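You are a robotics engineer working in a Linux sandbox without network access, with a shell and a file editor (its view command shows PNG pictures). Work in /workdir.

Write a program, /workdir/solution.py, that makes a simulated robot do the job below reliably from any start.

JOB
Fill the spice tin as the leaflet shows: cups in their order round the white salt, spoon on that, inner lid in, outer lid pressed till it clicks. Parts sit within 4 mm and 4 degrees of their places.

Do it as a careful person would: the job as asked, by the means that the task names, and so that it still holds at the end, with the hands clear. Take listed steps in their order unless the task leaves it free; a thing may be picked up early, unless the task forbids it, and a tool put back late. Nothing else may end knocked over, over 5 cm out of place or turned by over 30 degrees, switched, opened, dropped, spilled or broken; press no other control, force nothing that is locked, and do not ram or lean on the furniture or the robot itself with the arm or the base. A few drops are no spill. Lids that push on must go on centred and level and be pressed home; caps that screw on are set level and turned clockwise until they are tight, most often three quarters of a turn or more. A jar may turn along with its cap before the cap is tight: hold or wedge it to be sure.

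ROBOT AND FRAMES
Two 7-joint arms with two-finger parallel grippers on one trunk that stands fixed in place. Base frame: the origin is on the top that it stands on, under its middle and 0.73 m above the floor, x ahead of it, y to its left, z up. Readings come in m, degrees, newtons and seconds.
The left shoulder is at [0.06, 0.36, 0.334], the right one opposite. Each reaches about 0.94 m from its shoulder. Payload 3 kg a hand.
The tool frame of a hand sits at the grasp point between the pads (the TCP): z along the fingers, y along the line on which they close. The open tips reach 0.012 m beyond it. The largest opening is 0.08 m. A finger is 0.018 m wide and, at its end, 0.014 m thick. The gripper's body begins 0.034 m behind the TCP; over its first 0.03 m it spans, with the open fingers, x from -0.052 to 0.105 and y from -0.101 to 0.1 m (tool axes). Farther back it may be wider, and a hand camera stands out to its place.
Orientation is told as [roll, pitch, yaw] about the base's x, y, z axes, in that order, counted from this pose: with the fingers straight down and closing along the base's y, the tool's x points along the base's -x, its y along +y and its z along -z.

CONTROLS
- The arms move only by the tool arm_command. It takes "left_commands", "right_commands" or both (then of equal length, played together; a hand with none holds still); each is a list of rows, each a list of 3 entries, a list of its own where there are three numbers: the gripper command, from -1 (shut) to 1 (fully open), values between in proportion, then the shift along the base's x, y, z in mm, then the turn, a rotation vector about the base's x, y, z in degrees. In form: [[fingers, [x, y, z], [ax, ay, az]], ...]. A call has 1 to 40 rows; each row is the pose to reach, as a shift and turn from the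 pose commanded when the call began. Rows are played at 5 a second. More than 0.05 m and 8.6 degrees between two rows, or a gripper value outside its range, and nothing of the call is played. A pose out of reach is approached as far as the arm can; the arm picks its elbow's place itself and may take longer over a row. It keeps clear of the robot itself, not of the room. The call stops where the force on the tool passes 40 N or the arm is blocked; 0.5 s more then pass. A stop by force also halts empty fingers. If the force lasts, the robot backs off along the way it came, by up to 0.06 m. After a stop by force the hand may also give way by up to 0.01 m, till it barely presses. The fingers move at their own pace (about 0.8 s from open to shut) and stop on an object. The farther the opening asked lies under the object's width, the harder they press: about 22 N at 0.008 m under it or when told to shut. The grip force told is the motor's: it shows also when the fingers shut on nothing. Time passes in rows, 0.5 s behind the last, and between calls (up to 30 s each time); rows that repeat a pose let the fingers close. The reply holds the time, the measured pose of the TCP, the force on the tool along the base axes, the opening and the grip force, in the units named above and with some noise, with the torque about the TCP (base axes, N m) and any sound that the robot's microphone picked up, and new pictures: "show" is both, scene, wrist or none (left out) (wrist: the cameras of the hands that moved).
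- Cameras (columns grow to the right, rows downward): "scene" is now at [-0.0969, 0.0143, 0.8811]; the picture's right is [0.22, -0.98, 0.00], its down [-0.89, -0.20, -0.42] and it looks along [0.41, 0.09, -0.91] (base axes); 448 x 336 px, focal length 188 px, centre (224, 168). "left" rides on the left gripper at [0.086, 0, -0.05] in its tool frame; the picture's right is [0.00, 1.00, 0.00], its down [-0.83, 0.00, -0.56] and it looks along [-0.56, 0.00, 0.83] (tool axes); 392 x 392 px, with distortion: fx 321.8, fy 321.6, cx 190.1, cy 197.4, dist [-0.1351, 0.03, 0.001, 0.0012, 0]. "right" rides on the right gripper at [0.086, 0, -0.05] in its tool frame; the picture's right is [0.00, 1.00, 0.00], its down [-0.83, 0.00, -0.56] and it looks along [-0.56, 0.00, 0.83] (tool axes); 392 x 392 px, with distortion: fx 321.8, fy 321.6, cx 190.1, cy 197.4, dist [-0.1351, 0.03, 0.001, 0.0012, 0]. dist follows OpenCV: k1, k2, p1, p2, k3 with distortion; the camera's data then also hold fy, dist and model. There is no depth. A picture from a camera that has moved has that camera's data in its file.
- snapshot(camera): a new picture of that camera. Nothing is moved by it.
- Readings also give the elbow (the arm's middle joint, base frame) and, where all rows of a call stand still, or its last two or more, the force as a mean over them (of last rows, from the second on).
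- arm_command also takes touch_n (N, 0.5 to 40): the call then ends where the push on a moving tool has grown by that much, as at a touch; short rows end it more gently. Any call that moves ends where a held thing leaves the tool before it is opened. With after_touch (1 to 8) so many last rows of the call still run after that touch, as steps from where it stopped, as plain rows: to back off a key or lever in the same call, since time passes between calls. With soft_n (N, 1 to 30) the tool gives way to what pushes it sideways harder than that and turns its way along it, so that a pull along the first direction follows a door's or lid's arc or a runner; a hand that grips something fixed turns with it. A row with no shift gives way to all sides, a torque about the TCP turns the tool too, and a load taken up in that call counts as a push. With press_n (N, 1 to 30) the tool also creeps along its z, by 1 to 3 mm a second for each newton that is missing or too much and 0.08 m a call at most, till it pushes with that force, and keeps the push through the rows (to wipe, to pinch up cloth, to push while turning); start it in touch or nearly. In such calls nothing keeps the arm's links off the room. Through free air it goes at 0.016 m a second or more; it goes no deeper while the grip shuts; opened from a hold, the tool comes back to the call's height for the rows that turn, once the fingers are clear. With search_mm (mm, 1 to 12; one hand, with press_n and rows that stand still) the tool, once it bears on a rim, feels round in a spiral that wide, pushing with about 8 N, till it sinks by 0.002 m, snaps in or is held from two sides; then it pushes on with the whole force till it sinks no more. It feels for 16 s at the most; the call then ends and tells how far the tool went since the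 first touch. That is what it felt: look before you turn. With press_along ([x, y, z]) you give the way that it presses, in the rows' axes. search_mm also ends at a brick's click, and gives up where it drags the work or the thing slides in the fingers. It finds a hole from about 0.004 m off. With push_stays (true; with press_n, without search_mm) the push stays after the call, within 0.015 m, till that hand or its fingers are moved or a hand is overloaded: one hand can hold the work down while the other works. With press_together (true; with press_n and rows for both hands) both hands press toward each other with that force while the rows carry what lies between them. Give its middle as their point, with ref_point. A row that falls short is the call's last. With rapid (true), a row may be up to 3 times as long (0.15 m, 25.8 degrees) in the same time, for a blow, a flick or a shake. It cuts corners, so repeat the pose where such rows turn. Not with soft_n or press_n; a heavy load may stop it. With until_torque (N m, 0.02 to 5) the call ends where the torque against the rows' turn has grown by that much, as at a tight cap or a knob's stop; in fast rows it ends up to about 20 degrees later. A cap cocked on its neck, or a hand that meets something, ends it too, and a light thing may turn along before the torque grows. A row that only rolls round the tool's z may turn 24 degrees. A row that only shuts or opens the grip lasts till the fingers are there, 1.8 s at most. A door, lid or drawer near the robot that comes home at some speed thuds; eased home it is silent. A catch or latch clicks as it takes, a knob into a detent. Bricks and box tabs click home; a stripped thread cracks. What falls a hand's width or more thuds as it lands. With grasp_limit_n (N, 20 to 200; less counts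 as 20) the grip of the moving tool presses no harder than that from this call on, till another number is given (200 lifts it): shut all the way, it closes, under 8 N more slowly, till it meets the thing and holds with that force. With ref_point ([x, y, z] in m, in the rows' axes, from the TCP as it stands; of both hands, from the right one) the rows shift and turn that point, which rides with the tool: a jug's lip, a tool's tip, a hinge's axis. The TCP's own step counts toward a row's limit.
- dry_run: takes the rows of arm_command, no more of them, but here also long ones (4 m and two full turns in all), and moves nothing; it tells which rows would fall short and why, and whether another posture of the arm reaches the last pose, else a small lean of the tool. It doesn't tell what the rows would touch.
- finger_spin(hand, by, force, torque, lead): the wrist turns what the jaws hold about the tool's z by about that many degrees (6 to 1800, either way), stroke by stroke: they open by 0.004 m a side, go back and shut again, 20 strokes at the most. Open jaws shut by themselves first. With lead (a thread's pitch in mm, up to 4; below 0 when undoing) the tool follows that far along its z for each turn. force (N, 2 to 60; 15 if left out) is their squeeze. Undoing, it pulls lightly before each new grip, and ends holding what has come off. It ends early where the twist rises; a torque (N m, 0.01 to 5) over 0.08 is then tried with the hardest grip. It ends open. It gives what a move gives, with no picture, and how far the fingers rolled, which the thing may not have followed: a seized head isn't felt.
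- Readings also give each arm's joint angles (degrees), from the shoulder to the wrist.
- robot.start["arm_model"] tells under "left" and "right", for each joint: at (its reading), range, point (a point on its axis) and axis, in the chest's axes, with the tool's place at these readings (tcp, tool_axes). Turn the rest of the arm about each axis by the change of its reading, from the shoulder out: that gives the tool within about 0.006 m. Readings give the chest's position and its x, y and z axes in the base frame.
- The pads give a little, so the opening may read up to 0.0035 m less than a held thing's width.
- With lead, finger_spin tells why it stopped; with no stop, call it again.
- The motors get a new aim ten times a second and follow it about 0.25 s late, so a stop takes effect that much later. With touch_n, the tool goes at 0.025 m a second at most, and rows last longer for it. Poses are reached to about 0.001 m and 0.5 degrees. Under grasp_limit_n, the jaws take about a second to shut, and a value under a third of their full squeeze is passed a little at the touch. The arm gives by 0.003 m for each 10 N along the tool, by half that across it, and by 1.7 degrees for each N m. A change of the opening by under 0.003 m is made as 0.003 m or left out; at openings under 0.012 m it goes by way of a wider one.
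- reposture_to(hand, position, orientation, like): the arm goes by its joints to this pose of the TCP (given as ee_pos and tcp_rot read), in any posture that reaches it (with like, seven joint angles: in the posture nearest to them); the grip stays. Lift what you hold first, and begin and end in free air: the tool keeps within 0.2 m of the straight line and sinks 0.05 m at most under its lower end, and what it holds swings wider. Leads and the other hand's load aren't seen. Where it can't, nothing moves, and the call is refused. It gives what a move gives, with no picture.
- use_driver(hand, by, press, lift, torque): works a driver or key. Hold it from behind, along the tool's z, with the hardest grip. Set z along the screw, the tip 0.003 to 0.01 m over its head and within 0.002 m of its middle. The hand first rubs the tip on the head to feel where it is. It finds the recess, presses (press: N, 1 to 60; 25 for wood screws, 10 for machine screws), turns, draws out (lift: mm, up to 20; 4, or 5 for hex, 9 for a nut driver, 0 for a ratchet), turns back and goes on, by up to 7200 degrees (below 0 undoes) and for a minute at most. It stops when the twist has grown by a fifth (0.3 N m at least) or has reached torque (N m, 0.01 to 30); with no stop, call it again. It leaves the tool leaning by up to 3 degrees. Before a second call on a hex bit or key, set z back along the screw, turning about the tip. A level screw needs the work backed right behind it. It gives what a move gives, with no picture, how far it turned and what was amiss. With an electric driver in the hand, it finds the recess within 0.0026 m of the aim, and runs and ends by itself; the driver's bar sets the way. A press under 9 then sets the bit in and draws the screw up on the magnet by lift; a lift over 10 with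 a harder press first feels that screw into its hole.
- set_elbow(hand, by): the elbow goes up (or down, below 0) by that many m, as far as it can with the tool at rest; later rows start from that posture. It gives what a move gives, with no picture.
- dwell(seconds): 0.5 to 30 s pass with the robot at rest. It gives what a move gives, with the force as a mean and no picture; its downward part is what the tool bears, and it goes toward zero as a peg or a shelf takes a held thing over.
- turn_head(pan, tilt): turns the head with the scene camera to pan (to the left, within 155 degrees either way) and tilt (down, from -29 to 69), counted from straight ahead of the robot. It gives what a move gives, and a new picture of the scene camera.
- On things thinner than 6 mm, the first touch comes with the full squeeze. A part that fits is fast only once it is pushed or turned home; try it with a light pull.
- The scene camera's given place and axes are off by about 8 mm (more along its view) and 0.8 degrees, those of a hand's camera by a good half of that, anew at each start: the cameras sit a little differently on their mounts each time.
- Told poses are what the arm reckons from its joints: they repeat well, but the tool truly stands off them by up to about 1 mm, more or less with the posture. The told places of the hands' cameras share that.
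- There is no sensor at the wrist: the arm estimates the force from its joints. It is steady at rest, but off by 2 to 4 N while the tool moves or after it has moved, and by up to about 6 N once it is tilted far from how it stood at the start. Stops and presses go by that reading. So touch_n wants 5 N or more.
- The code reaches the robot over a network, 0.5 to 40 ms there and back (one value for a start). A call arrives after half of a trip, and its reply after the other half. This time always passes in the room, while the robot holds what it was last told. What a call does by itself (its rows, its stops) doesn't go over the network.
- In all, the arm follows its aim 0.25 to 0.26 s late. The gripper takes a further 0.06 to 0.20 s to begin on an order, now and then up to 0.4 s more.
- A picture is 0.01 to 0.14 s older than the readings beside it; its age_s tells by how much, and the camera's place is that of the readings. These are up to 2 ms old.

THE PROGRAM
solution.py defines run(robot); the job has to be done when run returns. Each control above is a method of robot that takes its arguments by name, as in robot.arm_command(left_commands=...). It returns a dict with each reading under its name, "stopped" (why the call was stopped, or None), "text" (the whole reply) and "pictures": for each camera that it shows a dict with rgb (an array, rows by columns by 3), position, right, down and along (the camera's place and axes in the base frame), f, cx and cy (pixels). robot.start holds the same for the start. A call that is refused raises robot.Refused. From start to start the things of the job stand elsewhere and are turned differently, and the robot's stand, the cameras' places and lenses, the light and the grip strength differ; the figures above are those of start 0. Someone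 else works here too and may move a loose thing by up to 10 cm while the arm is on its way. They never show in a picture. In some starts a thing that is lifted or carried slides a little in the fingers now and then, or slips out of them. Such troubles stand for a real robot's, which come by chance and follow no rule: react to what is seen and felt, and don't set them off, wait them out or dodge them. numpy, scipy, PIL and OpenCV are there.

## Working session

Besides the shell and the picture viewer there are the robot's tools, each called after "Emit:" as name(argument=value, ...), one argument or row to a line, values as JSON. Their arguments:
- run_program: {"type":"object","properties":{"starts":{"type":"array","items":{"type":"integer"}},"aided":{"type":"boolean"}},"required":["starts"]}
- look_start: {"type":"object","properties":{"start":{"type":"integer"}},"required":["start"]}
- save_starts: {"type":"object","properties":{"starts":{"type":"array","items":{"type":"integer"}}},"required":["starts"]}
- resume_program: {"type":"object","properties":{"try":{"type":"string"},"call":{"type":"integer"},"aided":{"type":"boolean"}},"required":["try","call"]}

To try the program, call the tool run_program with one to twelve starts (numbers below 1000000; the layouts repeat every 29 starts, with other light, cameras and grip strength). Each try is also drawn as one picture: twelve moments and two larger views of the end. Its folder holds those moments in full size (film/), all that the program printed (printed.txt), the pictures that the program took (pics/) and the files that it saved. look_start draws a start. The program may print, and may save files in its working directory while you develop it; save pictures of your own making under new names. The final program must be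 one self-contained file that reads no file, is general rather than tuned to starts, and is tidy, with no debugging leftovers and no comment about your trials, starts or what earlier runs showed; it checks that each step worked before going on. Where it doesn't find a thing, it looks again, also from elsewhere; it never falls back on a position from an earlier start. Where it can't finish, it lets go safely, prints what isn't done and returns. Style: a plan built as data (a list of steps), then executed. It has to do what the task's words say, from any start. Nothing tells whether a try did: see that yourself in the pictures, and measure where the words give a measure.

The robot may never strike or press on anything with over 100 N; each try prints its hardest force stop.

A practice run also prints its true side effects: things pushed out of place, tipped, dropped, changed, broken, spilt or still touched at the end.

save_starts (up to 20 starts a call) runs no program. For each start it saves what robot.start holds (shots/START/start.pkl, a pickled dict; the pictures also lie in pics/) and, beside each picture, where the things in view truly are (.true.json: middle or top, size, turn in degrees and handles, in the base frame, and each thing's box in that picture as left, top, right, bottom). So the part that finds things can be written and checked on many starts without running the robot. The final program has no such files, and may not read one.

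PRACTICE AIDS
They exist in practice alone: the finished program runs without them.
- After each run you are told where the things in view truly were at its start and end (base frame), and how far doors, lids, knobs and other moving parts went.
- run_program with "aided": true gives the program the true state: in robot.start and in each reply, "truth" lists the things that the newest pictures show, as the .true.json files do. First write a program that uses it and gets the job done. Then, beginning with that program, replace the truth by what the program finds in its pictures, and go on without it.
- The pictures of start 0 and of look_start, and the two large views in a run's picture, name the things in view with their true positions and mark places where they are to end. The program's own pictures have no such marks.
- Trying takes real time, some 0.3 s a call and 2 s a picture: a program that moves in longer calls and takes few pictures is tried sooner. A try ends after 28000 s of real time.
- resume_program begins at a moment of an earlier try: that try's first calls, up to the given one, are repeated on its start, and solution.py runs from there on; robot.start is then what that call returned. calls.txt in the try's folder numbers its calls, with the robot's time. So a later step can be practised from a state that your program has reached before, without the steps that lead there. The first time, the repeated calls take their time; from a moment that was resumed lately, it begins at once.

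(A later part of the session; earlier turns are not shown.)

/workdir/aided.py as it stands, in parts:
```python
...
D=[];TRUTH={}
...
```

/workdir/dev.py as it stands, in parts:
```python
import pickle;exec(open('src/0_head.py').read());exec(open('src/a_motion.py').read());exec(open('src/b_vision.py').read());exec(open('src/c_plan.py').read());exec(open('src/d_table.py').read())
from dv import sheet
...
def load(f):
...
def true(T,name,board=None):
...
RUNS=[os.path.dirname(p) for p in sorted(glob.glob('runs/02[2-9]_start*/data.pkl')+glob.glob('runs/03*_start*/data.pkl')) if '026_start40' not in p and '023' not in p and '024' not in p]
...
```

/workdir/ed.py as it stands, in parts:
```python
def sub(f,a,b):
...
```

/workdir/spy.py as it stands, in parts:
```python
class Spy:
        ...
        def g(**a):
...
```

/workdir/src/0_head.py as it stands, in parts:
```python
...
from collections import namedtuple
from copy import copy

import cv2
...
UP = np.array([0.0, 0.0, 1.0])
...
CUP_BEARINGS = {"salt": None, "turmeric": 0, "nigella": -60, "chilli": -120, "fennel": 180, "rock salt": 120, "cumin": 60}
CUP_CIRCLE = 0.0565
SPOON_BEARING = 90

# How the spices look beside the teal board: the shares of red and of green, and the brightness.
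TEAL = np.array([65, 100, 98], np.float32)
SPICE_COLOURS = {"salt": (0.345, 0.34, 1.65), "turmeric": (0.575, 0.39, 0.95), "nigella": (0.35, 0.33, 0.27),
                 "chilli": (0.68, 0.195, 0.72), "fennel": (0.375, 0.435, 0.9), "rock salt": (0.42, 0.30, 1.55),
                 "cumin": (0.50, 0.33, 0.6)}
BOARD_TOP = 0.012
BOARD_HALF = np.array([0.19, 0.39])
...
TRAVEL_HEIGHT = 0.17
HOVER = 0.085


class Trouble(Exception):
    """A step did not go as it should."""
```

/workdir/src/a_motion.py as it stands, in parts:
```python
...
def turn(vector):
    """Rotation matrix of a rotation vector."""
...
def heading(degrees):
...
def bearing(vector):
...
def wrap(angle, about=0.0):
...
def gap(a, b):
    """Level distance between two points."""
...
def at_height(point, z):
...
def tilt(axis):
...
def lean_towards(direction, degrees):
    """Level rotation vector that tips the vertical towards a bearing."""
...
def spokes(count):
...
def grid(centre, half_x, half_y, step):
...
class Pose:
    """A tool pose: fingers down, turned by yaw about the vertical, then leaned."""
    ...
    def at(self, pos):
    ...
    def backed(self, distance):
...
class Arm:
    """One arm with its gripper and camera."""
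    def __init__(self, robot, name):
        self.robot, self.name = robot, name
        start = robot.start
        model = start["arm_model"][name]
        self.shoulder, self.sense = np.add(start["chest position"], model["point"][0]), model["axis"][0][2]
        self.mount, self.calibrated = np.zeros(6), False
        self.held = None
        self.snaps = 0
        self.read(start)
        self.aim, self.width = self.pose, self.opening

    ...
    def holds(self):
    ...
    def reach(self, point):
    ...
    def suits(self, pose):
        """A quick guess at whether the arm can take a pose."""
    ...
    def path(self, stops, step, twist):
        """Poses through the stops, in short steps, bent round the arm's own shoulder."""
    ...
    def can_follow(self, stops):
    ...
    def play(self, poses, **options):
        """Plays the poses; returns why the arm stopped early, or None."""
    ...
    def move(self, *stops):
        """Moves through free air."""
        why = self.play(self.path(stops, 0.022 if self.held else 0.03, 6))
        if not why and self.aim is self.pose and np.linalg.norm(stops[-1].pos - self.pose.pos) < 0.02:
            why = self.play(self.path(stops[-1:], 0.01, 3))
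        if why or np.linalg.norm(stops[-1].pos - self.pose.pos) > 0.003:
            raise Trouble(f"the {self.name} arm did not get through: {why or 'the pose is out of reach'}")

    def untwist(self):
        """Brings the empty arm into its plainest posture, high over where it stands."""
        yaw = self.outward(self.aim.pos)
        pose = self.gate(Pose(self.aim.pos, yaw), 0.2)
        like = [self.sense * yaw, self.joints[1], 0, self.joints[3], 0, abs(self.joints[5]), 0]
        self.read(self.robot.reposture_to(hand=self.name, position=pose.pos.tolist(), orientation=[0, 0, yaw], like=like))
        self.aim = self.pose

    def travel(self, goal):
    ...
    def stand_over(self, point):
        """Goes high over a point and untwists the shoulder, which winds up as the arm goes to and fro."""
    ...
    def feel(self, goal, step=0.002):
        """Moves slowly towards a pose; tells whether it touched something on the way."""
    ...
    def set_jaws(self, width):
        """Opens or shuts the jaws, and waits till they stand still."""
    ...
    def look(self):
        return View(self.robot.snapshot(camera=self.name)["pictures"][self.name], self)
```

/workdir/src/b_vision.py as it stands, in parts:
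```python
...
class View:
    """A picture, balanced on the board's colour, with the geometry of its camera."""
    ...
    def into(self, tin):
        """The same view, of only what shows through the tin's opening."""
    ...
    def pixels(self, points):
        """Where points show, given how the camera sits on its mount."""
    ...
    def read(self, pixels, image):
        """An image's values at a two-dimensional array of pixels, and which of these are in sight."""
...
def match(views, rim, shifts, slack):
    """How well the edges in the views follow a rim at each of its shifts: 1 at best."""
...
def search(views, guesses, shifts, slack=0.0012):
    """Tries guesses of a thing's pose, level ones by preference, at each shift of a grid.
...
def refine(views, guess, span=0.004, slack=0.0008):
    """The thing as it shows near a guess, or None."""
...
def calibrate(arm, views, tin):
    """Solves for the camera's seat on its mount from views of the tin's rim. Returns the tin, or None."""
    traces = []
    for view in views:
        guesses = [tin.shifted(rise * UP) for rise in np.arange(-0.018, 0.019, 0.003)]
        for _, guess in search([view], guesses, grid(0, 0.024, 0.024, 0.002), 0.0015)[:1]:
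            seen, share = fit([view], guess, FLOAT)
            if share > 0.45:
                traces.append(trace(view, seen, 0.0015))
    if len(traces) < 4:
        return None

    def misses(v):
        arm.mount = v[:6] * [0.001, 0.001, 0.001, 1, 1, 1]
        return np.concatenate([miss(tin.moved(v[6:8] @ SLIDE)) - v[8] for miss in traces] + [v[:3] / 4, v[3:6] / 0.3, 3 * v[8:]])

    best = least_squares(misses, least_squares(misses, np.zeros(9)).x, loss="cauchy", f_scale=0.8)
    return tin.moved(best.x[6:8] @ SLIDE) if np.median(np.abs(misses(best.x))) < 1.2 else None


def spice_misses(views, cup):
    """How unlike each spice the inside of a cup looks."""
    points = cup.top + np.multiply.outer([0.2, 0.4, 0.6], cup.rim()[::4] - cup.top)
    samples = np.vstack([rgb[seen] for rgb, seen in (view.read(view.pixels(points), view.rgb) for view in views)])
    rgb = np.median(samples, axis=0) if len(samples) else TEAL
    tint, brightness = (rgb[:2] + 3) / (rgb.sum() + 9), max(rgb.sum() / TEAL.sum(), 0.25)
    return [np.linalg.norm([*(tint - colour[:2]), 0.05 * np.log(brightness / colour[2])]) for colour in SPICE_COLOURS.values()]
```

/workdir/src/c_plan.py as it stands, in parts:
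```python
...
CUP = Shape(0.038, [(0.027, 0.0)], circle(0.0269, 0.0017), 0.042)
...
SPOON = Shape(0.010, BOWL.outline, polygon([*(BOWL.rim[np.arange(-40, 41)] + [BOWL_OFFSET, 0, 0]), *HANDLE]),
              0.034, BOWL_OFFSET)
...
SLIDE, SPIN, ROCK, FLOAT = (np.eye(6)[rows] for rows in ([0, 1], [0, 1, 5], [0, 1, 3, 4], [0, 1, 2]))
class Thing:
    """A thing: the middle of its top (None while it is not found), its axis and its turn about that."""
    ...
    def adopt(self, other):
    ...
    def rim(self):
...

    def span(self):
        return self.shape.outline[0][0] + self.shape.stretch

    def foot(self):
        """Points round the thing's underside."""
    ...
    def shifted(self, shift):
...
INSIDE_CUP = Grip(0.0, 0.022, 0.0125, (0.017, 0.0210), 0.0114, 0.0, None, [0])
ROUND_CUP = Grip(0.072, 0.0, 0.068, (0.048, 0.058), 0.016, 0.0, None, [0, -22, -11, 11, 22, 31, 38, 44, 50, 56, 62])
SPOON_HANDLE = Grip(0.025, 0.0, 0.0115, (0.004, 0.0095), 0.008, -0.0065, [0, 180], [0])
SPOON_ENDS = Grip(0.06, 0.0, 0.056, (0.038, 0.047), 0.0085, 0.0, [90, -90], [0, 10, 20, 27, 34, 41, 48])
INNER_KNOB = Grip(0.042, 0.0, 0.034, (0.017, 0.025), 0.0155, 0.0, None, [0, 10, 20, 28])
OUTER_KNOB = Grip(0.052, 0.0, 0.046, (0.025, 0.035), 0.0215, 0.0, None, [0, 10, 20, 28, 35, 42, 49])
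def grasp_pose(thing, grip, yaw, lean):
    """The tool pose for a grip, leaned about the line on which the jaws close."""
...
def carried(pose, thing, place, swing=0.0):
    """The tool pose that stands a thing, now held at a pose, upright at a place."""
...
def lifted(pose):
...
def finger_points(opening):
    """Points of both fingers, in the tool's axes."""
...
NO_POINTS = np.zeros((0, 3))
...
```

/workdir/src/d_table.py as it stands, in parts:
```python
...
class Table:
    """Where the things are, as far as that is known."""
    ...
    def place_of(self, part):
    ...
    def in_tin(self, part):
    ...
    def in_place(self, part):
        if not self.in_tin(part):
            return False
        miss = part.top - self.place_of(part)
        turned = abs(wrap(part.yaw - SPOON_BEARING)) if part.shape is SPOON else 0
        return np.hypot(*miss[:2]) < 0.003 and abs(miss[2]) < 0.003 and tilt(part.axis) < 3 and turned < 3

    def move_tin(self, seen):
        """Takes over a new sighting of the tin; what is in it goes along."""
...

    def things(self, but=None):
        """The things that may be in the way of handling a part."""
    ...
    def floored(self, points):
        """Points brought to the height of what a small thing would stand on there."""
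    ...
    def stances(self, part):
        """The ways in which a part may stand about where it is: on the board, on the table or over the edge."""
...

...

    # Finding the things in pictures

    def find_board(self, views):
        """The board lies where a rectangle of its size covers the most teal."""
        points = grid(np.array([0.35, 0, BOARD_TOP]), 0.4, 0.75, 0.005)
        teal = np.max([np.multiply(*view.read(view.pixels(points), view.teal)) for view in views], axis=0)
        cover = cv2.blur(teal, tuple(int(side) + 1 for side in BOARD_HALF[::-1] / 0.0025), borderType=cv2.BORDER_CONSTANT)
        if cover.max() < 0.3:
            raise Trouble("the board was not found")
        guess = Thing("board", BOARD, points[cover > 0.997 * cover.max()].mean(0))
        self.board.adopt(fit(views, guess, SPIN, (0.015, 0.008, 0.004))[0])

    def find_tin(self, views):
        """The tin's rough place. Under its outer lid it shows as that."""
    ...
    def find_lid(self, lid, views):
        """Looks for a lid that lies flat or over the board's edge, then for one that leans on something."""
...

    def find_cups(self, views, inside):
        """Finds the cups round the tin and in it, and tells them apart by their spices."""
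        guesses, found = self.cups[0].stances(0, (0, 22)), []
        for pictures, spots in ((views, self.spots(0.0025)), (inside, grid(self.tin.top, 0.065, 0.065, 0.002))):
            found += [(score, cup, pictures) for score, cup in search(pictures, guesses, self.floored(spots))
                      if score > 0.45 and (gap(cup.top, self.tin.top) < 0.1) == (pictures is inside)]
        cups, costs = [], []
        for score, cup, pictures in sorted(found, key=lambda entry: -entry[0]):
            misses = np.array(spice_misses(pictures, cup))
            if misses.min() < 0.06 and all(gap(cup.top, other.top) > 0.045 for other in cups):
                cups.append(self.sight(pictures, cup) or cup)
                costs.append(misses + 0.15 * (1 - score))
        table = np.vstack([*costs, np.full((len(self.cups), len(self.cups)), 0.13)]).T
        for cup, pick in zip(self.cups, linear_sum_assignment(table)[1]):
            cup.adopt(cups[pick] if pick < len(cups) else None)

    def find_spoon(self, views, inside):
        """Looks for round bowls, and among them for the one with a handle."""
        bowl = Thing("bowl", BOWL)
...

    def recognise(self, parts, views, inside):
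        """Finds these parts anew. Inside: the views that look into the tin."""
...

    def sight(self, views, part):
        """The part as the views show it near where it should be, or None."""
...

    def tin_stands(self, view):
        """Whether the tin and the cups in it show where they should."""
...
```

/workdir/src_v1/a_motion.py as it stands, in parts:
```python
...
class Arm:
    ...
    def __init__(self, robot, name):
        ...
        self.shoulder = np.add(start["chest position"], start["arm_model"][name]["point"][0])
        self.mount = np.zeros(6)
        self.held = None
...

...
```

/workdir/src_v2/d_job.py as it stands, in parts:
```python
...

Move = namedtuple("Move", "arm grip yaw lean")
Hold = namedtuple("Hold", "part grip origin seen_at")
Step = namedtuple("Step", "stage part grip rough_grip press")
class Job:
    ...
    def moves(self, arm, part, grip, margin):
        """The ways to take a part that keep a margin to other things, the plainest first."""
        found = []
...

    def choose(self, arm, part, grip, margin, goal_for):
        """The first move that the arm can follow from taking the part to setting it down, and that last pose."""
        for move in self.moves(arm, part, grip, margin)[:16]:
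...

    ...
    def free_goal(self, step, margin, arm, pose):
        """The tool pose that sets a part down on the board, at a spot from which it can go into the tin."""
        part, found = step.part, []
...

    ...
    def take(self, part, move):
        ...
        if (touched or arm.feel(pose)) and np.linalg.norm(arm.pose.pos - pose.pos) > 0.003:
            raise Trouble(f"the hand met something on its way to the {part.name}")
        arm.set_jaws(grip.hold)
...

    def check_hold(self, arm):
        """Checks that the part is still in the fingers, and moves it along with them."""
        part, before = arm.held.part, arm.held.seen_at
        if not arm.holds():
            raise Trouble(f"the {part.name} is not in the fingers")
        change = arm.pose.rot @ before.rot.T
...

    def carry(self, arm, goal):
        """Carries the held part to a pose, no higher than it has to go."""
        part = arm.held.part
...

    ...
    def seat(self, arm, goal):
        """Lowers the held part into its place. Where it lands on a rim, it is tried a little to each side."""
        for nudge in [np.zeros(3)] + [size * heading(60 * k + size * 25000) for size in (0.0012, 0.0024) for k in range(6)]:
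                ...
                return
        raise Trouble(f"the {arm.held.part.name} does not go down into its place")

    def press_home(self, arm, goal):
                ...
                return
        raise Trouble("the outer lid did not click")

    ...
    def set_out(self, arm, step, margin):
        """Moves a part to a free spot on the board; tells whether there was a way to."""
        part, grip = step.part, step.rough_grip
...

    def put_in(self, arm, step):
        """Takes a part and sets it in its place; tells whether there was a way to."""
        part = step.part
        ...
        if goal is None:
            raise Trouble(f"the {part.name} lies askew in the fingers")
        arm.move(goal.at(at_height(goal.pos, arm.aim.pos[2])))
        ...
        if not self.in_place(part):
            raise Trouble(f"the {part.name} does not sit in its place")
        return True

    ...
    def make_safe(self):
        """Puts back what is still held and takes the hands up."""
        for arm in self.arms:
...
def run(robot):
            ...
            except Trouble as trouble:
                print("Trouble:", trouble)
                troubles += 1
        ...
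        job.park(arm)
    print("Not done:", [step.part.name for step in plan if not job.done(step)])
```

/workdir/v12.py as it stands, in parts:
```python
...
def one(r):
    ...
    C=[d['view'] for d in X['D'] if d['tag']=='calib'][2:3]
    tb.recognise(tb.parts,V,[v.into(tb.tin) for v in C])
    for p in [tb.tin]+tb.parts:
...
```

```bash
cd /workdir; python3 - <<'E'
import json,glob
for s in range(0,29):
    T={}
    for f in glob.glob(f'shots/{s}/pics/*.true.json'):
        j=json.load(open(f));j=j['things'] if isinstance(j,dict) and 'things' in j else j
        for t in j: T[t['name']]=t
    b=T.get('inner lid');tw=[t for n,t in T.items() if 'towel' in n]
    if s<2: print(tw,list(T))
    if b and tw:
        k=[k for k in tw[0] if k in('centre','top','middle')][0]
        print(s,[round(x-y,3) for x,y in zip(tw[0][k],b['centre'])],b['centre'],tw[0].get('size'),tw[0].get('yaw'))
E
cat > v16.py <<'E'
from dev import *
from multiprocessing import Pool
def one(r):
    X,A=load(r+'/data.pkl');out=[];D=X['D']
    for i,d in enumerate(D):
        if d['tag']=='held' and 'lid' in d['name']:
            h=[e for e in D[:i] if e['tag']=='hold'][-1];t0=true(h['truth'],d['name']);p0=Pose(h['pos'],h['yaw'],h['lean']);p=Pose(d['pos'],d['yaw'],d['lean'])
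            ch=p.rot@p0.rot.T;t=Thing(t0.name,t0.shape,p.pos+ch@(t0.top-p0.pos),ch@t0.axis)
            an=np.arange(-24,25,2);sc=[]
            for a in an:
                R=turn(a*p.axes[:,1]);g=Thing(t.name,t.shape,p.pos+R@(t.top-p.pos),R@t.axis)
                sc.append(match([d['view']],g.rim(),grid(0,.002,.002,.001).reshape(-1,3),.001).max())
            sc=np.array(sc);out.append(f"{r[5:]:12s} {d['n']} {d['name']} lean {np.linalg.norm(p.lean):.0f} true {true(d['truth'],d['name']).tilt} t0 {t0.tilt} best {an[sc.argmax()]} {sc.max():.2f} at0 {sc[12]:.2f} 2nd {sc[np.abs(an-an[sc.argmax()])>4].max():.2f}")
    return out
print('\n'.join(sorted(sum(Pool(2).map(one,RUNS),[]),key=lambda s:s.split()[2])))
E
OMP_NUM_THREADS=1 python3 v16.py
```

```text
[{'name': 'red towel', 'centre': [0.271, 0.578, 0.025], 'corners': [[0.184, 0.538, 0.013], [0.388, 0.519, 0.001], [0.35, 0.638, 0.005], [0.188, 0.635, 0.005]], 'top_z': 0.076, 'own_corners': [[0.364, 0.506, 0.001], [0.257, 0.598, 0.001], [0.221, 0.512, 0.001], [0.352, 0.622, 0.001]], 'lies_open': 0.21, 'box': [200, -14, 262, 14]}] ['spice tin', 'salt cup', 'turmeric cup', 'nigella cup', 'chilli cup', 'rock salt cup', 'cumin cup', 'inner lid', 'glass-topped lid', 'red towel']
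0 [-0.172, 0.69, 0.002] [0.443, -0.112, 0.023] None None
[] ['spice tin', 'salt cup', 'turmeric cup', 'nigella cup', 'chilli cup', 'fennel cup', 'rock salt cup', 'cumin cup', 'spice spoon', 'inner lid', 'glass-topped lid', 'spice tin leaflet', 'teal styling board']
3 [-0.172, 0.69, 0.002] [0.443, -0.112, 0.023] None None
5 [-0.172, 0.69, 0.002] [0.443, -0.112, 0.023] None None
6 [-0.16, 0.693, 0.002] [0.431, -0.115, 0.023] None None
7 [-0.172, 0.69, 0.002] [0.443, -0.312, 0.023] None None
8 [-0.172, 0.69, 0.002] [0.443, -0.112, 0.023] None None
9 [-0.156, 0.682, 0.002] [0.427, -0.204, 0.023] None None
10 [-0.172, 0.69, 0.002] [0.443, -0.312, 0.023] None None
11 [-0.166, 0.666, 0.002] [0.437, -0.088, 0.023] None None
13 [-0.162, 0.722, 0.002] [0.433, -0.144, 0.023] None None
14 [-0.172, 0.69, 0.002] [0.443, -0.162, 0.023] None None
15 [-0.168, 0.68, 0.002] [0.439, -0.202, 0.023] None None
17 [-0.16, 0.675, 0.002] [0.431, -0.147, 0.023] None None
18 [-0.157, 0.709, 0.002] [0.428, -0.131, 0.023] None None
21 [-0.172, 0.69, 0.002] [0.443, -0.162, 0.023] None None
22 [-0.172, 0.69, 0.002] [0.443, -0.112, 0.023] None None
23 [-0.172, 0.69, 0.002] [0.443, -0.212, 0.023] None None
25 [-0.172, 0.69, 0.002] [0.443, -0.112, 0.023] None None
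26 [-0.168, 0.672, 0.002] [0.439, -0.194, 0.023] None None
27 [-0.172, 0.69, 0.002] [0.443, -0.212, 0.023] None None
022_start16  365 inner lid lean 0 true 0 t0 0 best 6 0.35 at0 0.26 2nd 0.31
025_start31  321 inner lid lean 0 true 0 t0 0 best 4 0.43 at0 0.37 2nd 0.35
025_start32  368 inner lid lean 0 true 0 t0 0 best 4 0.32 at0 0.22 2nd 0.30
025_start33  321 inner lid lean 0 true 0 t0 0 best 12 0.28 at0 0.26 2nd 0.27
025_start34  358 inner lid lean 0 true 0 t0 0 best -8 0.24 at0 0.20 2nd 0.22
025_start35  374 inner lid lean 0 true 0 t0 0 best 18 0.26 at0 0.25 2nd 0.26
025_start36  334 inner lid lean 0 true 0 t0 0 best 12 0.26 at0 0.24 2nd 0.24
025_start37  475 inner lid lean 0 true 0 t0 0 best 18 0.29 at0 0.26 2nd 0.27
025_start38  314 inner lid lean 0 true 0 t0 0 best 10 0.33 at0 0.28 2nd 0.32
025_start39  342 inner lid lean 0 true 0 t0 0 best 4 0.32 at0 0.29 2nd 0.32
026_start41  299 inner lid lean 0 true 0 t0 0 best 12 0.25 at0 0.24 2nd 0.25
026_start42  303 inner lid lean 0 true 0 t0 0 best 10 0.31 at0 0.28 2nd 0.29
026_start43  283 inner lid lean 0 true 0 t0 0 best 4 0.51 at0 0.38 2nd 0.42
026_start49  309 inner lid lean 0 true 0 t0 0 best 4 0.32 at0 0.26 2nd 0.27
026_start66  306 inner lid lean 0 true 0 t0 0 best 16 0.29 at0 0.26 2nd 0.28
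027_start1   331 inner lid lean 0 true 0 t0 0 best 4 0.35 at0 0.30 2nd 0.34
027_start16  323 inner lid lean 0 true 0 t0 0 best 6 0.36 at0 0.29 2nd 0.31
027_start18  348 inner lid lean 0 true 0 t0 0 best 4 0.33 at0 0.30 2nd 0.32
027_start19  284 inner lid lean 0 true 0 t0 0 best 2 0.36 at0 0.28 2nd 0.30
027_start40  294 inner lid lean 0 true 0 t0 0 best -14 0.23 at0 0.20 2nd 0.22
027_start41  268 inner lid lean 0 true 0 t0 0 best 10 0.27 at0 0.25 2nd 0.25
027_start46  319 inner lid lean 0 true 0 t0 0 best -14 0.26 at0 0.24 2nd 0.26
022_start16  391 outer lid lean 20 true 2 t0 6 best -14 0.34 at0 0.29 2nd 0.29
022_start16  411 outer lid lean 0 true 0 t0 0 best -18 0.19 at0 0.06 2nd 0.18
025_start31  347 outer lid lean 28 true 0 t0 0 best -16 0.39 at0 0.38 2nd 0.39
025_start32  394 outer lid lean 0 true 0 t0 0 best -22 0.22 at0 0.07 2nd 0.18
025_start33  347 outer lid lean 20 true 3 t0 6 best -14 0.33 at0 0.28 2nd 0.28
025_start33  367 outer lid lean 0 true 0 t0 0 best 16 0.16 at0 0.08 2nd 0.15
025_start34  384 outer lid lean 0 true 0 t0 0 best -2 0.13 at0 0.12 2nd 0.11
025_start35  404 outer lid lean 0 true 10 t0 0 best 8 0.13 at0 0.02 2nd 0.12
025_start35  455 outer lid lean 0 true 0 t0 0 best 20 0.11 at0 0.07 2nd 0.11
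025_start36  360 outer lid lean 20 true 0 t0 0 best -16 0.32 at0 0.28 2nd 0.28
025_start37  501 outer lid lean 0 true 0 t0 0 best -24 0.17 at0 0.05 2nd 0.15
025_start38  342 outer lid lean 0 true 0 t0 0 best -20 0.21 at0 0.04 2nd 0.16
025_start39  368 outer lid lean 28 true 0 t0 0 best -14 0.38 at0 0.37 2nd 0.37
026_start42  326 outer lid lean 0 true 0 t0 0 best 10 0.18 at0 0.11 2nd 0.15
026_start43  306 outer lid lean 0 true 0 t0 0 best 2 0.26 at0 0.23 2nd 0.25
026_start49  331 outer lid lean 28 true 0 t0 0 best -14 0.37 at0 0.34 2nd 0.34
026_start66  329 outer lid lean 0 true 0 t0 0 best -24 0.13 at0 0.08 2nd 0.11
027_start1   353 outer lid lean 28 true 0 t0 0 best -4 0.39 at0 0.37 2nd 0.36
027_start16  346 outer lid lean 20 true 3 t0 6 best -14 0.34 at0 0.29 2nd 0.29
027_start16  363 outer lid lean 0 true 0 t0 0 best 8 0.19 at0 0.07 2nd 0.17
027_start18  392 outer lid lean 20 true 0 t0 0 best -16 0.38 at0 0.31 2nd 0.33
027_start19  328 outer lid lean 28 true 0 t0 0 best -12 0.32 at0 0.31 2nd 0.31
027_start40  317 outer lid lean 0 true 0 t0 0 best -22 0.12 at0 0.02 2nd 0.11
027_start41  312 outer lid lean 35 true 12 t0 0 best -12 0.42 at0 -0.01 2nd 0.40
027_start46  363 outer lid lean 20 true 0 t0 0 best -16 0.29 at0 0.27 2nd 0.28
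```

```bash
cd /workdir; cat > src/e_job.py <<'E'
# ---------------------------------------------------------------- the job

Step = namedtuple("Step", "parts grip rough_grip inspect press")
Move = namedtuple("Move", "arm grip yaw lean")
Hold = namedtuple("Hold", "part grip origin seen_at")


class Job:
    """The two arms at work on the table."""

    def __init__(self, robot):
        self.robot, self.table = robot, Table()
        self.left, self.right = self.arms = Arm(robot, "left"), Arm(robot, "right")
        self.tours = cycle(TOUR_SHIFTS)
        self.surveyed = False
        self.measured_by = None
        self.already_set_out = []
        self.clicked = False

    def done(self, part):
        return self.table.in_place(part) and (self.clicked or part is not self.table.outer_lid)

    # Looking round

    def park(self, arm):
        board = self.table.board.top
        beside = -0.36 if board is None else min(-0.36, board[1] - 0.43)
        park = Pose([0.3, 0.7, 0.24], 45) if arm is self.left else Pose([0.62, beside, 0.29])
        if gap(arm.aim.pos, park.pos) > 0.01:
            arm.travel(park)

    def use(self, arm):
        self.park(self.right if arm is self.left else self.left)
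        return arm

    def find_board(self):
        for arm in self.arms:
            self.park(arm)
        views = [View(self.robot.snapshot(camera="scene")["pictures"]["scene"])]
        for pan in (0, -35, 35):
            if self.table.find_board(views):
                return
            views.append(View(self.robot.turn_head(pan=pan, tilt=60)["pictures"]["scene"]))
        raise Trouble("the board was not found")

    def measure_tin(self, arm, tin):
        """Finds the tin's exact place as this arm reckons it, and how the arm's camera sits."""
        self.use(arm).stand_over(tin.top)
        poses = []
        for swing, distance, lean, aside in TIN_VIEWS:
            yaw = arm.outward(tin.top) + swing
            poses.append(Pose(tin.top + aside * heading(yaw + 90), yaw, lean_towards(yaw, lean)).backed(distance))
        seen = calibrate(arm, list(arm.tour(poses)), tin)
        if seen:
            self.table.move_tin(seen)
        elif self.table.tin.top is None or not arm.mount.any():
            raise Trouble("the tin's rim was not seen well enough")
        self.measured_by = arm

    def look_into_tin(self, arm):
        """A view from straight above the tin."""
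        top = self.table.tin.top
        poses = [Pose(top + 0.11 * UP + 0.035 * heading(yaw), yaw, lean_towards(yaw, 34))
                 for yaw in arm.outward(top) + np.array([0, -45, 45])]
        for view in arm.tour(pose for pose in poses if self.table.room([pose], finger_points(0.08)) > 0.01):
            return view
        raise Trouble("there is no way to look into the tin")

    def survey(self):
        """Finds the tin and all that is not in its place; for what it misses, it looks again from elsewhere."""
        table = self.table
        if table.board.top is None:
            self.find_board()
        for part in table.parts:
            if not self.done(part):
                part.adopt(None)
        for _ in TOUR_SHIFTS:
            arm, middle = self.use(self.left), table.board.top * [0, 1, 0] + next(self.tours)
            views = list(arm.tour(Pose(middle + spot, yaw, lean_towards(yaw, lean)) for spot, yaw, lean in TOUR))
            table.find_board(views)
            self.measure_tin(arm, table.find_tin(views))
            table.find_board(views)
            table.recognise(views, [self.look_into_tin(arm).into(table.tin)])
            if all(part.top is not None for part in table.parts):
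                break
        self.surveyed, self.already_set_out = True, []

    def inspect(self, parts):
        """Finds parts anew in the tin, measured from its rim in the same view."""
        table, known = self.table, copy(self.table.tin)
        view = self.look_into_tin(self.use(self.measured_by))
        seen = refine([view], known, 0.012)
        if seen is None or gap(seen.top, known.top) > 0.004:
            raise Trouble("the tin has moved")
        table.move_tin(seen)
        for part in parts:
            part.adopt(None)
        table.recognise([], [view.into(seen)])
        table.move_tin(known)

    def confirm(self, arm, part):
        """Corrects a part's place by a look from where the hand stands."""
        known = copy(part)
        part.adopt(self.table.sight([arm.look()], known))
        if part.top is None:
            raise Trouble(f"the {part.name} is not where it was")
        if np.linalg.norm(part.top - known.top) > 0.007 or part.leans() != known.leans():
            raise Rethink(f"the {part.name} lies otherwise than it seemed")

    # Choosing a move

    def moves(self, arm, part, grip, margin):
        """The ways to take a part that keep a margin to other things, the plainest first."""
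        table, found = self.table, []
        outward = arm.outward(part.top)
        fingers = NO_POINTS if table.in_tin(part) else finger_points(max(grip.approach, grip.size[1]))
        yaws = outward + np.arange(-90, 91, 15) if grip.yaws is None else part.yaw + np.array(grip.yaws)
        if part.shape is CUP and 0.025 < gap(part.top, table.tin.top) < 0.075:
            yaws = bearing(part.top - table.tin.top) + np.array([0, 180])
        for yaw in wrap(yaws, outward):
            for lean in grip.leans:
                pose = grasp_pose(part, grip, yaw, lean)
                if not arm.suits(pose):
                    continue
                room = table.room([pose, pose.backed(HOVER / 2), pose.backed(HOVER)], fingers, part)
                if room >= margin:
                    cost = np.linalg.norm(pose.lean) + 0.08 * abs(yaw - outward) - 600 * min(room, 0.02)
                    found.append((cost, Move(arm, grip, yaw, lean)))
        return [move for _, move in sorted(found, key=lambda entry: entry[0])]

    def choose(self, arm, part, grip, margin, goal_for):
        """The first move that the arm can follow from taking the part to setting it down, and that last pose."""
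        for move in self.moves(arm, part, grip, margin)[:16]:
            pose = grasp_pose(part, grip, move.yaw, move.lean)
            goal = goal_for(pose)
            if goal is None:
                continue
            self.use(arm).stand_over(part.top)
            stops = (arm.route(arm.aim, pose.backed(HOVER)) + [pose, lifted(pose)]
                     + arm.route(lifted(pose), goal.shifted(0.05 * UP)) + [goal, goal.backed(HOVER)])
            if arm.can_follow(stops):
                return move, goal
        return None, None

    def tin_goal(self, arm, part, pose):
        """The tool pose that sets a part, held at a pose, in its place."""
        place = self.table.place_of(part)
        outward = arm.outward(place)
        slot = CUP_BEARINGS.get(part.name)
        if part.shape is SPOON:
            swings = [wrap(SPOON_BEARING - part.yaw + pose.yaw, outward) - pose.yaw]
            place = place + SPOON_LEAD * heading(SPOON_BEARING)
        elif slot is not None:
            swings = sorted(wrap(np.array([slot, slot + 180]), outward) - pose.yaw, key=lambda s: abs(s + pose.yaw - outward))
        else:
            swings = outward - pose.yaw + np.array([0, -40, 40, -80, 80])
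        goals = (carried(pose, part, place, swing) for swing in swings)
        return next((goal for goal in goals if arm.suits(goal) and self.table.room([goal], NO_POINTS, part) > 0), None)

    def free_goal(self, arm, step, part, margin, pose):
        """The tool pose that sets a part down on the board, at a spot from which it can go into the tin."""
        table, found = self.table, []
        others = [thing for thing in table.things() if thing is not part]
        for spot in grid(table.board.top, *(BOARD_HALF - part.span() - 0.02), 0.028).reshape(-1, 3):
            place = at_height(spot, BOARD_TOP + part.shape.height)
            free = min(gap(place, thing.top) - thing.span() for thing in others) - part.span()
            if free < 0.02 or not 0.34 < arm.reach(place) < 0.6 or spot[0] > table.board.top[0] + 0.1:
                continue
            for swing in arm.outward(place) - pose.yaw + np.array([0, -45, 45, -85, 85]):
                goal = carried(pose, part, place, swing)
                if arm.suits(goal) and arm.suits(goal.backed(HOVER)):
                    room = table.room([goal, goal.backed(HOVER / 2)], finger_points(step.rough_grip.approach), part)
                    if room >= margin:
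                        score = min(room, 0.02) + 0.3 * min(free, 0.06) - 0.02 * gap(place, part.top) - 0.00003 * abs(swing)
                        found.append((score, goal, Thing(part.name, part.shape, place, UP, part.yaw + swing)))
        for _, goal, moved in sorted(found, key=lambda entry: -entry[0])[:60]:
            if any(self.tin_goal(hand, moved, grasp_pose(moved, step.grip, move.yaw, move.lean))
                   for hand in self.arms for move in self.moves(hand, moved, step.grip, 0.004)):
                return goal
        return None

    # Taking and setting down

    def take(self, part, move):
        arm, grip = move.arm, move.grip
        if self.measured_by is not arm:
            self.measure_tin(arm, self.table.tin)
            arm.stand_over(part.top)
        arm.width = min(grip.approach, grip.release) if self.table.in_tin(part) else grip.approach
        arm.travel(grasp_pose(part, *move[1:]).backed(HOVER))
        for distance, stride in ((max(0.04, 0.7 * part.span()), 0.005), (0, 0.002)):
            self.confirm(arm, part)
            pose = grasp_pose(part, *move[1:]).backed(distance)
            if arm.feel(pose, stride) and np.linalg.norm(arm.pose.pos - pose.pos) > 0.003:
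                raise Trouble(f"the hand met something on its way to the {part.name}")
        arm.set_jaws(grip.hold)
        centred = pose.axes[:, :2] if grip is INSIDE_CUP else pose.axes[:, 1:2]
        part.top = part.top + centred @ centred.T @ (arm.pose.pos - pose.pos)
        arm.held = Hold(part, grip, pose, arm.pose)
        self.check_hold(arm)
        arm.move(arm.aim.shifted(0.015 * UP), lifted(pose))
        self.check_hold(arm)

    def check_hold(self, arm):
        """Checks that the part is still in the fingers, and moves it along with them."""
        part, before = arm.held.part, arm.held.seen_at
        if not arm.holds():
            raise Trouble(f"the {part.name} is not in the fingers")
        change = arm.pose.rot @ before.rot.T
        part.top, part.axis = arm.pose.pos + change @ (part.top - before.pos), change @ part.axis
        part.yaw = bearing(change @ heading(part.yaw))
        arm.held = arm.held._replace(seen_at=arm.pose)

    def carry(self, arm, goal):
        """Carries the held part to a pose, no higher than it has to go."""
        part = arm.held.part
        tips = np.vstack([finger_points(arm.opening), (part.foot() - arm.pose.pos) @ arm.pose.axes])
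        for height in np.linspace(0.07, TRAVEL_HEIGHT, 11):
            route = arm.route(arm.aim, goal, height)
            if self.table.room(arm.path(route[:2], 0.02, 10)[1:], tips, part) > 0.012:
                break
        arm.move(*route)
        self.check_hold(arm)

    def set_down(self, arm, goal):
        """Lowers the held part till it rests; tells how far above the goal that is."""
        if not arm.feel(goal.shifted(0.005 * UP)):
            arm.feel(goal.shifted(-0.006 * UP), 0.001)
        self.check_hold(arm)
        return arm.pose.pos[2] - goal.pos[2]

    def seat(self, arm, goal):
        """Lowers the held part into its place. Where it lands on a rim, it is tried a little to each side."""
        for nudge in [np.zeros(3), *0.0012 * spokes(12)[::2], *0.0024 * spokes(12)[1::2]]:
            target = goal.shifted(nudge)
            if nudge.any():
                above = arm.pose.pos[2] + 0.004
                arm.move(arm.aim.at(at_height(arm.aim.pos, above)), target.at(at_height(target.pos, above)))
            if self.set_down(arm, target) < 0.0035:
                return
        raise Trouble(f"the {arm.held.part.name} does not go down into its place")

    def press_home(self, arm, snaps):
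        """Presses the held lid down till more snaps than these have been heard."""
        for force in (12, 20, 30):
            arm.play([arm.aim] * 10, press_n=force, press_along=[0, 0, -1])
            self.check_hold(arm)
            self.clicked = arm.snaps > snaps
            if self.clicked:
                return
        raise Trouble("the outer lid did not click")

    def let_go(self, arm):
        arm.set_jaws(arm.held.grip.release)
        arm.held = None
        clear = arm.aim.shifted(0.012 * UP)
        arm.play(arm.path([clear], 0.004, 2))
        arm.move(clear.backed(HOVER - 0.012))

    def set_out(self, arm, step, part, margin):
        """Moves a part to a free spot on the board; tells whether there was a way to."""
        grip = step.grip if self.table.in_tin(part) else step.rough_grip
        move, goal = self.choose(arm, part, grip, margin, lambda pose: self.free_goal(arm, step, part, margin, pose))
        if move is None:
            return False
        pose = grasp_pose(part, *move[1:])
        place = goal.pos + goal.rot @ pose.rot.T @ (part.top - pose.pos)
        self.take(part, move)
        self.carry(arm, goal.shifted(0.03 * UP))
        if self.set_down(arm, goal) > 0.02:
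            raise Trouble(f"something is in the way of the {part.name}")
        self.let_go(arm)
        part.top, part.axis = place, UP
        self.already_set_out.append(part)
        self.confirm(arm, part)
        return True

    def put_in(self, arm, step, part):
        """Takes a part and sets it in its place; tells whether there was a way to."""
        table = self.table
        move, goal = self.choose(arm, part, step.grip, 0.002, lambda pose: self.tin_goal(arm, part, pose))
        if move is None:
            return False
        self.take(part, move)
        place, snaps = table.place_of(part), arm.snaps
        self.carry(arm, goal.shifted((table.tin.top[2] + 0.016 + part.shape.height - place[2]) * UP))
        if step.inspect and not table.tin_stands(arm.look()):
            raise Trouble("the tin has moved")
        goal = self.tin_goal(arm, part, arm.pose)
        if goal is None:
            raise Trouble(f"the {part.name} lies askew in the fingers")
        arm.move(goal.at(at_height(goal.pos, arm.aim.pos[2])))
        self.seat(arm, goal)
        if step.press:
            self.press_home(arm, snaps)
        self.let_go(arm)
        part.top, part.axis = place, UP
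        seen = table.sight([arm.look()], part)
        if seen is None or gap(seen.top, place) > 0.006:
            part.adopt(None)
            raise Trouble(f"the {part.name} does not sit in its place")
        return True

    def advance(self, step):
        """Moves the first part that has a clear way: with the left arm and with ample room, if that can be.

        A part goes to a free spot first if it leans, can't be taken from above, or is in the tin out of turn.
        """
        table = self.table
        undone = [part for part in step.parts if not self.done(part)]
        for arm, margin, part in product(self.arms, (0.012, 0.003), undone):
            if part.top is None or table.blocked(part) and not table.in_tin(part):
                continue
            ready = not part.leans() and not table.blocked(part)
            if ready and self.put_in(arm, step, part):
                return
            helps = not ready or step.rough_grip is not step.grip and part not in self.already_set_out
            if helps and self.set_out(arm, step, part, margin):
                return
        raise Trouble(f"the {undone[0].name} " + ("was not found" if undone[0].top is None else "is out of reach"))

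    def make_safe(self):
        """Puts back what is still held and takes the hands up."""
        for arm in self.arms:
            if arm.held:
                part, origin = arm.held.part, arm.held.origin
                if arm.holds() and gap(arm.pose.pos, origin.pos) > 0.01:
                    with self.reporting():
                        arm.move(*arm.route(arm.aim, lifted(origin)), origin.shifted(0.02 * UP))
                if arm.holds():
                    arm.feel(arm.aim.at(at_height(arm.aim.pos, 0.012)))
                part.adopt(None)
                self.let_go(arm)
            elif arm.aim.pos[2] < 0.15:
                arm.move(arm.aim.backed(HOVER / 2))

    @contextmanager
    def reporting(self):
        """Tells of a trouble and goes on; after it, the table has to be looked over again."""
        try:
            yield
        except (Trouble, self.robot.Refused) as trouble:
            print("Trouble:", trouble)
            self.surveyed = self.surveyed and isinstance(trouble, Rethink)

    def execute(self, step):
        """Works at a step till it is done and checked; tells whether it is."""
        for _ in range(2 * len(step.parts) + SPARE_TRIES):
            with self.reporting():
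                if not self.surveyed:
                    self.survey()
                if not all(map(self.done, step.parts)):
                    self.advance(step)
                if step.inspect and all(map(self.done, step.parts)):
                    self.inspect(step.parts)
                if all(map(self.done, step.parts)):
                    return True
                continue
            with self.reporting():
                self.make_safe()
        return False


def build_plan(table):
    """The steps in their order. Within a step, a part that has no clear way waits for the others."""
    return [Step(table.cups, INSIDE_CUP, ROUND_CUP, inspect=True, press=False),
            Step([table.spoon], SPOON_HANDLE, SPOON_ENDS, inspect=True, press=False),
            Step([table.inner_lid], INNER_KNOB, INNER_KNOB, inspect=False, press=False),
            Step([table.outer_lid], OUTER_KNOB, OUTER_KNOB, inspect=False, press=True)]


def run(robot):
    job = Job(robot)
    for step in build_plan(job.table):
        if not job.execute(step):
            break
    for arm in job.arms:
        with job.reporting():
            job.park(arm)
    undone = [part.name for part in job.table.parts if not job.done(part)]
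    print("Not done: " + ", ".join(undone) if undone else "The tin is filled and closed.")
E
rm src/d_job.py; cat > p4.py <<'E'
from ed import sub
f='src/0_head.py'
sub(f,'''from copy import copy
''','''from contextlib import contextmanager
from copy import copy
from itertools import cycle, product
''')
sub(f,'''SPOON_BEARING = 90
''','''SPOON_BEARING = 90
SPOON_LEAD = 0.0012  # The spoon goes this far towards its bowl, so that the fingers have room in the salt's cup.
''')
sub(f,'''HOVER = 0.085
''','''HOVER = 0.085
SPARE_TRIES = 8

# Where the left hand looks over the table (its spot, with y counted from the board's middle, its yaw and its lean),
# and how that tour is shifted for further looks.
TOUR = [((0.40, 0.40, 0.29), 0, 40), ((0.40, 0.27, 0.29), 0, 40), ((0.40, 0.14, 0.29), 0, 40),
        ((0.40, 0.01, 0.29), 0, 40), ((0.41, -0.05, 0.29), -70, 0), ((0.29, -0.07, 0.29), -95, 0)]
TOUR_SHIFTS = [(0.0, 0.0, 0.0), (0.03, -0.05, 0.04), (-0.02, 0.05, 0.03)]
# How a hand looks at the tin's rim to calibrate its camera: swing, distance, lean and shift aside.
TIN_VIEWS = [(-70, 0.10, 0, 0.0), (-35, 0.17, 10, 0.02), (0, 0.07, 25, 0.0), (0, 0.17, 10, -0.03),
             (35, 0.13, 20, -0.03), (70, 0.12, 0, 0.02)]
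''')
sub(f,'''    """A step did not go as it should."""
''','''    """Something did not go as it should."""


class Rethink(Trouble):
    """A part is seen well, but not as the move was planned for."""
''')
f='src/a_motion.py'
sub(f,"self.mount, self.calibrated = np.zeros(6), False","self.mount = np.zeros(6)")
sub(f,'''        self.read(self.robot.reposture_to(hand=self.name, position=pose.pos.tolist(), orientation=[0, 0, yaw], like=like))
        self.aim = self.pose
''','''        with suppress(self.robot.Refused):
            self.read(self.robot.reposture_to(hand=self.name, position=pose.pos.tolist(), orientation=[0, 0, yaw], like=like))
            self.aim = self.pose
''')
sub('src/0_head.py',"import contextmanager","import contextmanager, suppress")
sub(f,'''["pictures"][self.name], self)
''','''["pictures"][self.name], self)

    def tour(self, poses):
        """Yields the views from those of the poses that the empty hand can go to."""
        self.width = 0.08
        for pose in poses:
            if self.can_follow(self.route(self.aim, pose)):
                self.travel(pose)
                yield self.look()
''')
f='src/c_plan.py'
sub(f,'''    def span(self):''','''    def leans(self):
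        return tilt(self.axis) > 3

    def span(self):''')
f='src/b_vision.py'
sub(f,'''    best = least_squares(misses, least_squares(misses, np.zeros(9)).x, loss="cauchy", f_scale=0.8)
    return tin.moved(best.x[6:8] @ SLIDE) if np.median(np.abs(misses(best.x))) < 1.2 else None
''','''    before = arm.mount
    best = least_squares(misses, least_squares(misses, np.zeros(9)).x, loss="cauchy", f_scale=0.8)
    if np.median(np.abs(misses(best.x))) < 1.2:
        return tin.moved(best.x[6:8] @ SLIDE)
    arm.mount = before
    return None
''')
f='src/d_table.py'
sub(f,"and tilt(part.axis) < 3 and turned < 3","and not part.leans() and turned < 3")
sub(f,'''    def move_tin(self, seen):''','''    def blocked(self, part):
        """Whether another cup stands in a cup's place."""
        return part.shape is CUP and any(gap(cup.top, self.place_of(part)) < 0.053
                                         for cup in self.cups if cup is not part and self.in_tin(cup))

    def move_tin(self, seen):''')
sub(f,'''        """The board lies where a rectangle of its size covers the most teal."""''','''        """Finds the board where a rectangle of its size covers the most teal; tells whether there is such a place."""''')
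sub(f,'''teal = np.max([np.multiply(*view.read(view.pixels(points), view.teal)) for view in views], axis=0)''',
'''teal = np.zeros(points.shape[:2])
        for view in views:
            teal = np.maximum(teal, np.multiply(*view.read(view.pixels(points), view.teal)))''')
sub(f,'''        if cover.max() < 0.3:
            raise Trouble("the board was not found")
''','''        if cover.max() < 0.3:
            return False
''')
sub(f,'''(0.015, 0.008, 0.004))[0])
''','''(0.015, 0.008, 0.004))[0])
        return True
''')
s=open(f).read()
a=s.index('    def find_cups(');b=s.index('    def find_spoon(')
s=s[:a]+'''    def find_cups(self, views, inside):
        """Finds the missing cups round the tin and in it, and tells them apart by their spices."""
        guesses, found = self.cups[0].stances(0, (0, 22)), []
        for pictures, spots in ((views, self.spots(0.0025)), (inside, grid(self.tin.top, 0.065, 0.065, 0.002))):
            found += [(score, cup, pictures) for score, cup in search(pictures, guesses, self.floored(spots))
                      if score > 0.45 and (gap(cup.top, self.tin.top) < 0.1) == (pictures is inside)]
        missing = [cup for cup in self.cups if cup.top is None]
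        known, seen, costs = [cup for cup in self.cups if cup not in missing], [], []
        for score, cup, pictures in sorted(found, key=lambda entry: -entry[0]):
            misses = spice_misses(pictures, cup, [other.name for other in missing])
            if misses.min() < 0.06 and all(gap(cup.top, other.top) > 0.045 for other in known + seen):
                seen.append(self.sight(pictures, cup) or cup)
                costs.append(misses + 0.15 * (1 - score))
        not_found = np.full((len(missing), len(missing)), 0.13)
        for cup, pick in zip(missing, linear_sum_assignment(np.vstack([*costs, not_found]).T)[1]):
            cup.adopt(seen[pick] if pick < len(seen) else None)

'''+s[b:]
a=s.index('    def recognise(');b=s.index('    def sight(')
s=s[:a]+'''    def recognise(self, views, inside):
        """Looks for the parts that are missing. Inside: the views that look into the tin."""
        for lid in (self.outer_lid, self.inner_lid):
            if lid.top is None:
                lid.adopt(self.find_lid(lid, views))
        if any(cup.top is None for cup in self.cups):
            self.find_cups(views, inside)
        if self.spoon.top is None:
            self.spoon.adopt(self.find_spoon(views, inside))
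            if self.rest.top is None and self.spoon.top is not None and not self.in_tin(self.spoon):
                self.rest.adopt(self.spoon.shifted(-SPOON.height * UP))

'''+s[b:]
open(f,'w').write(s)
sub('src/b_vision.py','''def spice_misses(views, cup):
    """How unlike each spice the inside of a cup looks."""''','''def spice_misses(views, cup, names):
    """How unlike each of these spices the inside of a cup looks."""''')
sub('src/b_vision.py','''    return [np.linalg.norm([*(tint - colour[:2]), 0.05 * np.log(brightness / colour[2])]) for colour in SPICE_COLOURS.values()]''',
'''    colours = np.array([SPICE_COLOURS[name] for name in names])
    return np.hypot(np.linalg.norm(tint - colours[:, :2], axis=1), 0.05 * np.log(brightness / colours[:, 2]))''')
sub('v12.py','tb.recognise(tb.parts,V,','tb.recognise(V,')
E
python3 p4.py; cat > mk.sh <<'E'
#!/bin/bash
cat src/0_head.py src/a_motion.py src/c_plan.py src/b_vision.py src/d_table.py src/e_job.py > solution.py
cp solution.py clean.py
if [ "$1" != "" ]; then cat spy.py $1 >> solution.py; fi
python3 -m pyflakes solution.py 2>/dev/null; python3 -c "import ast;ast.parse(open('solution.py').read())"
E
cat > v17.py <<'E'
from dev import *
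from multiprocessing import Pool
def one(r):
    X,A=load(r+'/data.pkl');out=[];tb=Table();tins={}
    for h in A:
        C=[d for d in X['D'] if d['tag']=='calib' and d['hand']==h]
        if C:
            t=true(C[-1]['truth'],'tin');A[h].mount=np.zeros(6);c=calibrate(A[h],[d['view'] for d in C],t);tins[h]=c.top-t.top
    last=None
    for d in X['D']:
        if d['tag']=='held': last=d['name']
        if d['tag']=='confirm' and d['name']=='tin' and 'lid' not in last:
            res=[]
            for off in ([0,0,0],[.007,0,0],[0,.007,0],[.03,.02,0],[-.05,.02,0],[0,.0565,0]):
                tb.tin.adopt(true(d['truth'],'tin').shifted(tins[d['hand']]+off))
                for c in tb.cups:
                    t=true(d['truth'],c.name);c.adopt(t.shifted(tins[d['hand']]+off) if t else None)
                shifts=grid(0,.012,.012,.001).reshape(-1,3)
                marks=[tb.tin]+[c for c in tb.cups if tb.in_place(c)]
                sc=sum(match([d['view']],m.rim()[::3],shifts,.0008) for m in marks)
                res.append((tb.tin_stands(d['view']),round(sc.max(),2),round(1000*np.linalg.norm(shifts[sc.argmax()]),1)))
            out.append((r[5:],d['n'],last,len(marks),res))
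    return out
R=sum(Pool(2).map(one,RUNS),[])
print(len(R),np.mean([[x[0] for x in r[4]] for r in R],0))
for r in R:
    if not r[4][0][0]: print(r[:4],r[4][0])
print(np.percentile([r[4][0][1] for r in R],[0,5,50]),np.percentile([r[4][0][2] for r in R],[50,90,95,100]))
E
./mk.sh; OMP_NUM_THREADS=1 python3 v17.py; OMP_NUM_THREADS=1 python3 v12.py
```

```text
206 [1.   0.   0.   0.01 0.05 0.02]
[0.29 0.51 2.03] [1.4 2.2 2.8 4.2]
022_start16  b[ 12. -13.][0. 1.]0.2 turmeric [-7.  1. -2.] t25/12 da14 dy0; spoon [1. 1. 0.] t0/0 da0 dy6; 16s
022_start6   b[-2. -6.][3. 1.]0.5 spoon [ 3. -0.  0.] t0/0 da0 dy5; 16s
022_start8   b[ 9. 11.][2. 2.]0.3 spoon [2. 1. 0.] t0/0 da0 dy5; 17s
025_start29  b[-2.  1.][3. 1.]-0.0 spoon [3. 2. 0.] t0/0 da0 dy4; 17s
025_start31  b[-11.  -4.][1. 1.]0.4 spoon [2. 0. 0.] t0/0 da0 dy5; 16s
025_start32  b[ 1. 18.][4. 1.]-0.0 spoon [3. 2. 0.] t0/0 da0 dy5; 16s
025_start33  b[  9. -15.][1. 1.]0.2 spoon [1. 1. 0.] t0/0 da0 dy6; 15s
025_start34  b[23.  8.][2. 1.]-0.2 15s
025_start35  b[-0.  9.][4. 3.]0.3 spoon [4. 1. 0.] t0/0 da0 dy3; 14s
025_start36  b[-10.  -4.][1. 1.]0.1 spoon [2. 1. 0.] t0/0 da0 dy4; 14s
025_start37  b[ -3. -11.][ 6. -0.]0.0 spoon [3. 1. 0.] t0/0 da0 dy4; 14s
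025_start38  b[-6.  1.][2. 1.]-0.1 spoon [3. 2. 0.] t0/0 da0 dy6; 13s
025_start39  b[-1.  4.][3. 2.]0.3 spoon [2. 1. 0.] t0/0 da0 dy6; 14s
026_start41  b[ -5. -12.][1. 3.]0.4 spoon [1. 3. 0.] t0/0 da0 dy6; 13s
026_start42  b[24.  4.][1. 1.]0.1 spoon [2. 1. 0.] t0/0 da0 dy4; 14s
026_start43  b[11. 15.][-2.  0.]-0.1 turmeric [ 2.  4. -7.] t22/0 da22 dy0; spoon [0. 1. 0.] t0/0 da0 dy4; 14s
026_start44  b[-1. 16.][2. 0.]-0.1 spoon [3. 0. 0.] t0/0 da0 dy5; 14s
026_start46  b[-12. -14.][ 1. -0.]0.1 spoon [ 2. -0.  0.] t0/0 da0 dy5; 14s
026_start49  b[-0. -8.][2. 2.]0.8 spoon [1. 2. 0.] t0/0 da0 dy6; 15s
026_start66  b[7. 2.][4. 1.]0.0 spoon [3. 1. 0.] t0/0 da0 dy4; 15s
027_start1   b[-13.   7.][1. 3.]0.3 tin [-1.  4.  0.] t0/0 da0 dy0; nigella [-1.  4.  0.] t0/0 da0 dy0; spoon [1. 3. 0.] t0/0 da0 dy6; 15s
027_start16  b[ 12. -13.][0. 1.]0.0 turmeric [-6.  1. -2.] t25/12 da13 dy0; spoon [1. 1. 0.] t0/0 da0 dy4; 14s
027_start18  b[19.  7.][1. 1.]-0.0 spoon [1. 2. 0.] t0/0 da0 dy5; 15s
027_start19  b[-8. -1.][2. 2.]0.6 spoon [3. 2. 0.] t0/0 da0 dy6; 15s
027_start40  b[-24.  11.][1. 1.]0.3 spoon [1. 1. 0.] t0/0 da0 dy6; 15s
027_start41  b[ -4. -12.][1. 3.]0.4 spoon [1. 3. 0.] t0/0 da0 dy5; 15s
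027_start44  b[-1. 16.][2. 1.]-0.2 spoon [2. 1. 0.] t0/0 da0 dy5; 16s
027_start46  b[-12. -14.][ 2. -0.]0.2 spoon [2. 1. 0.] t0/0 da0 dy4; 16s
```

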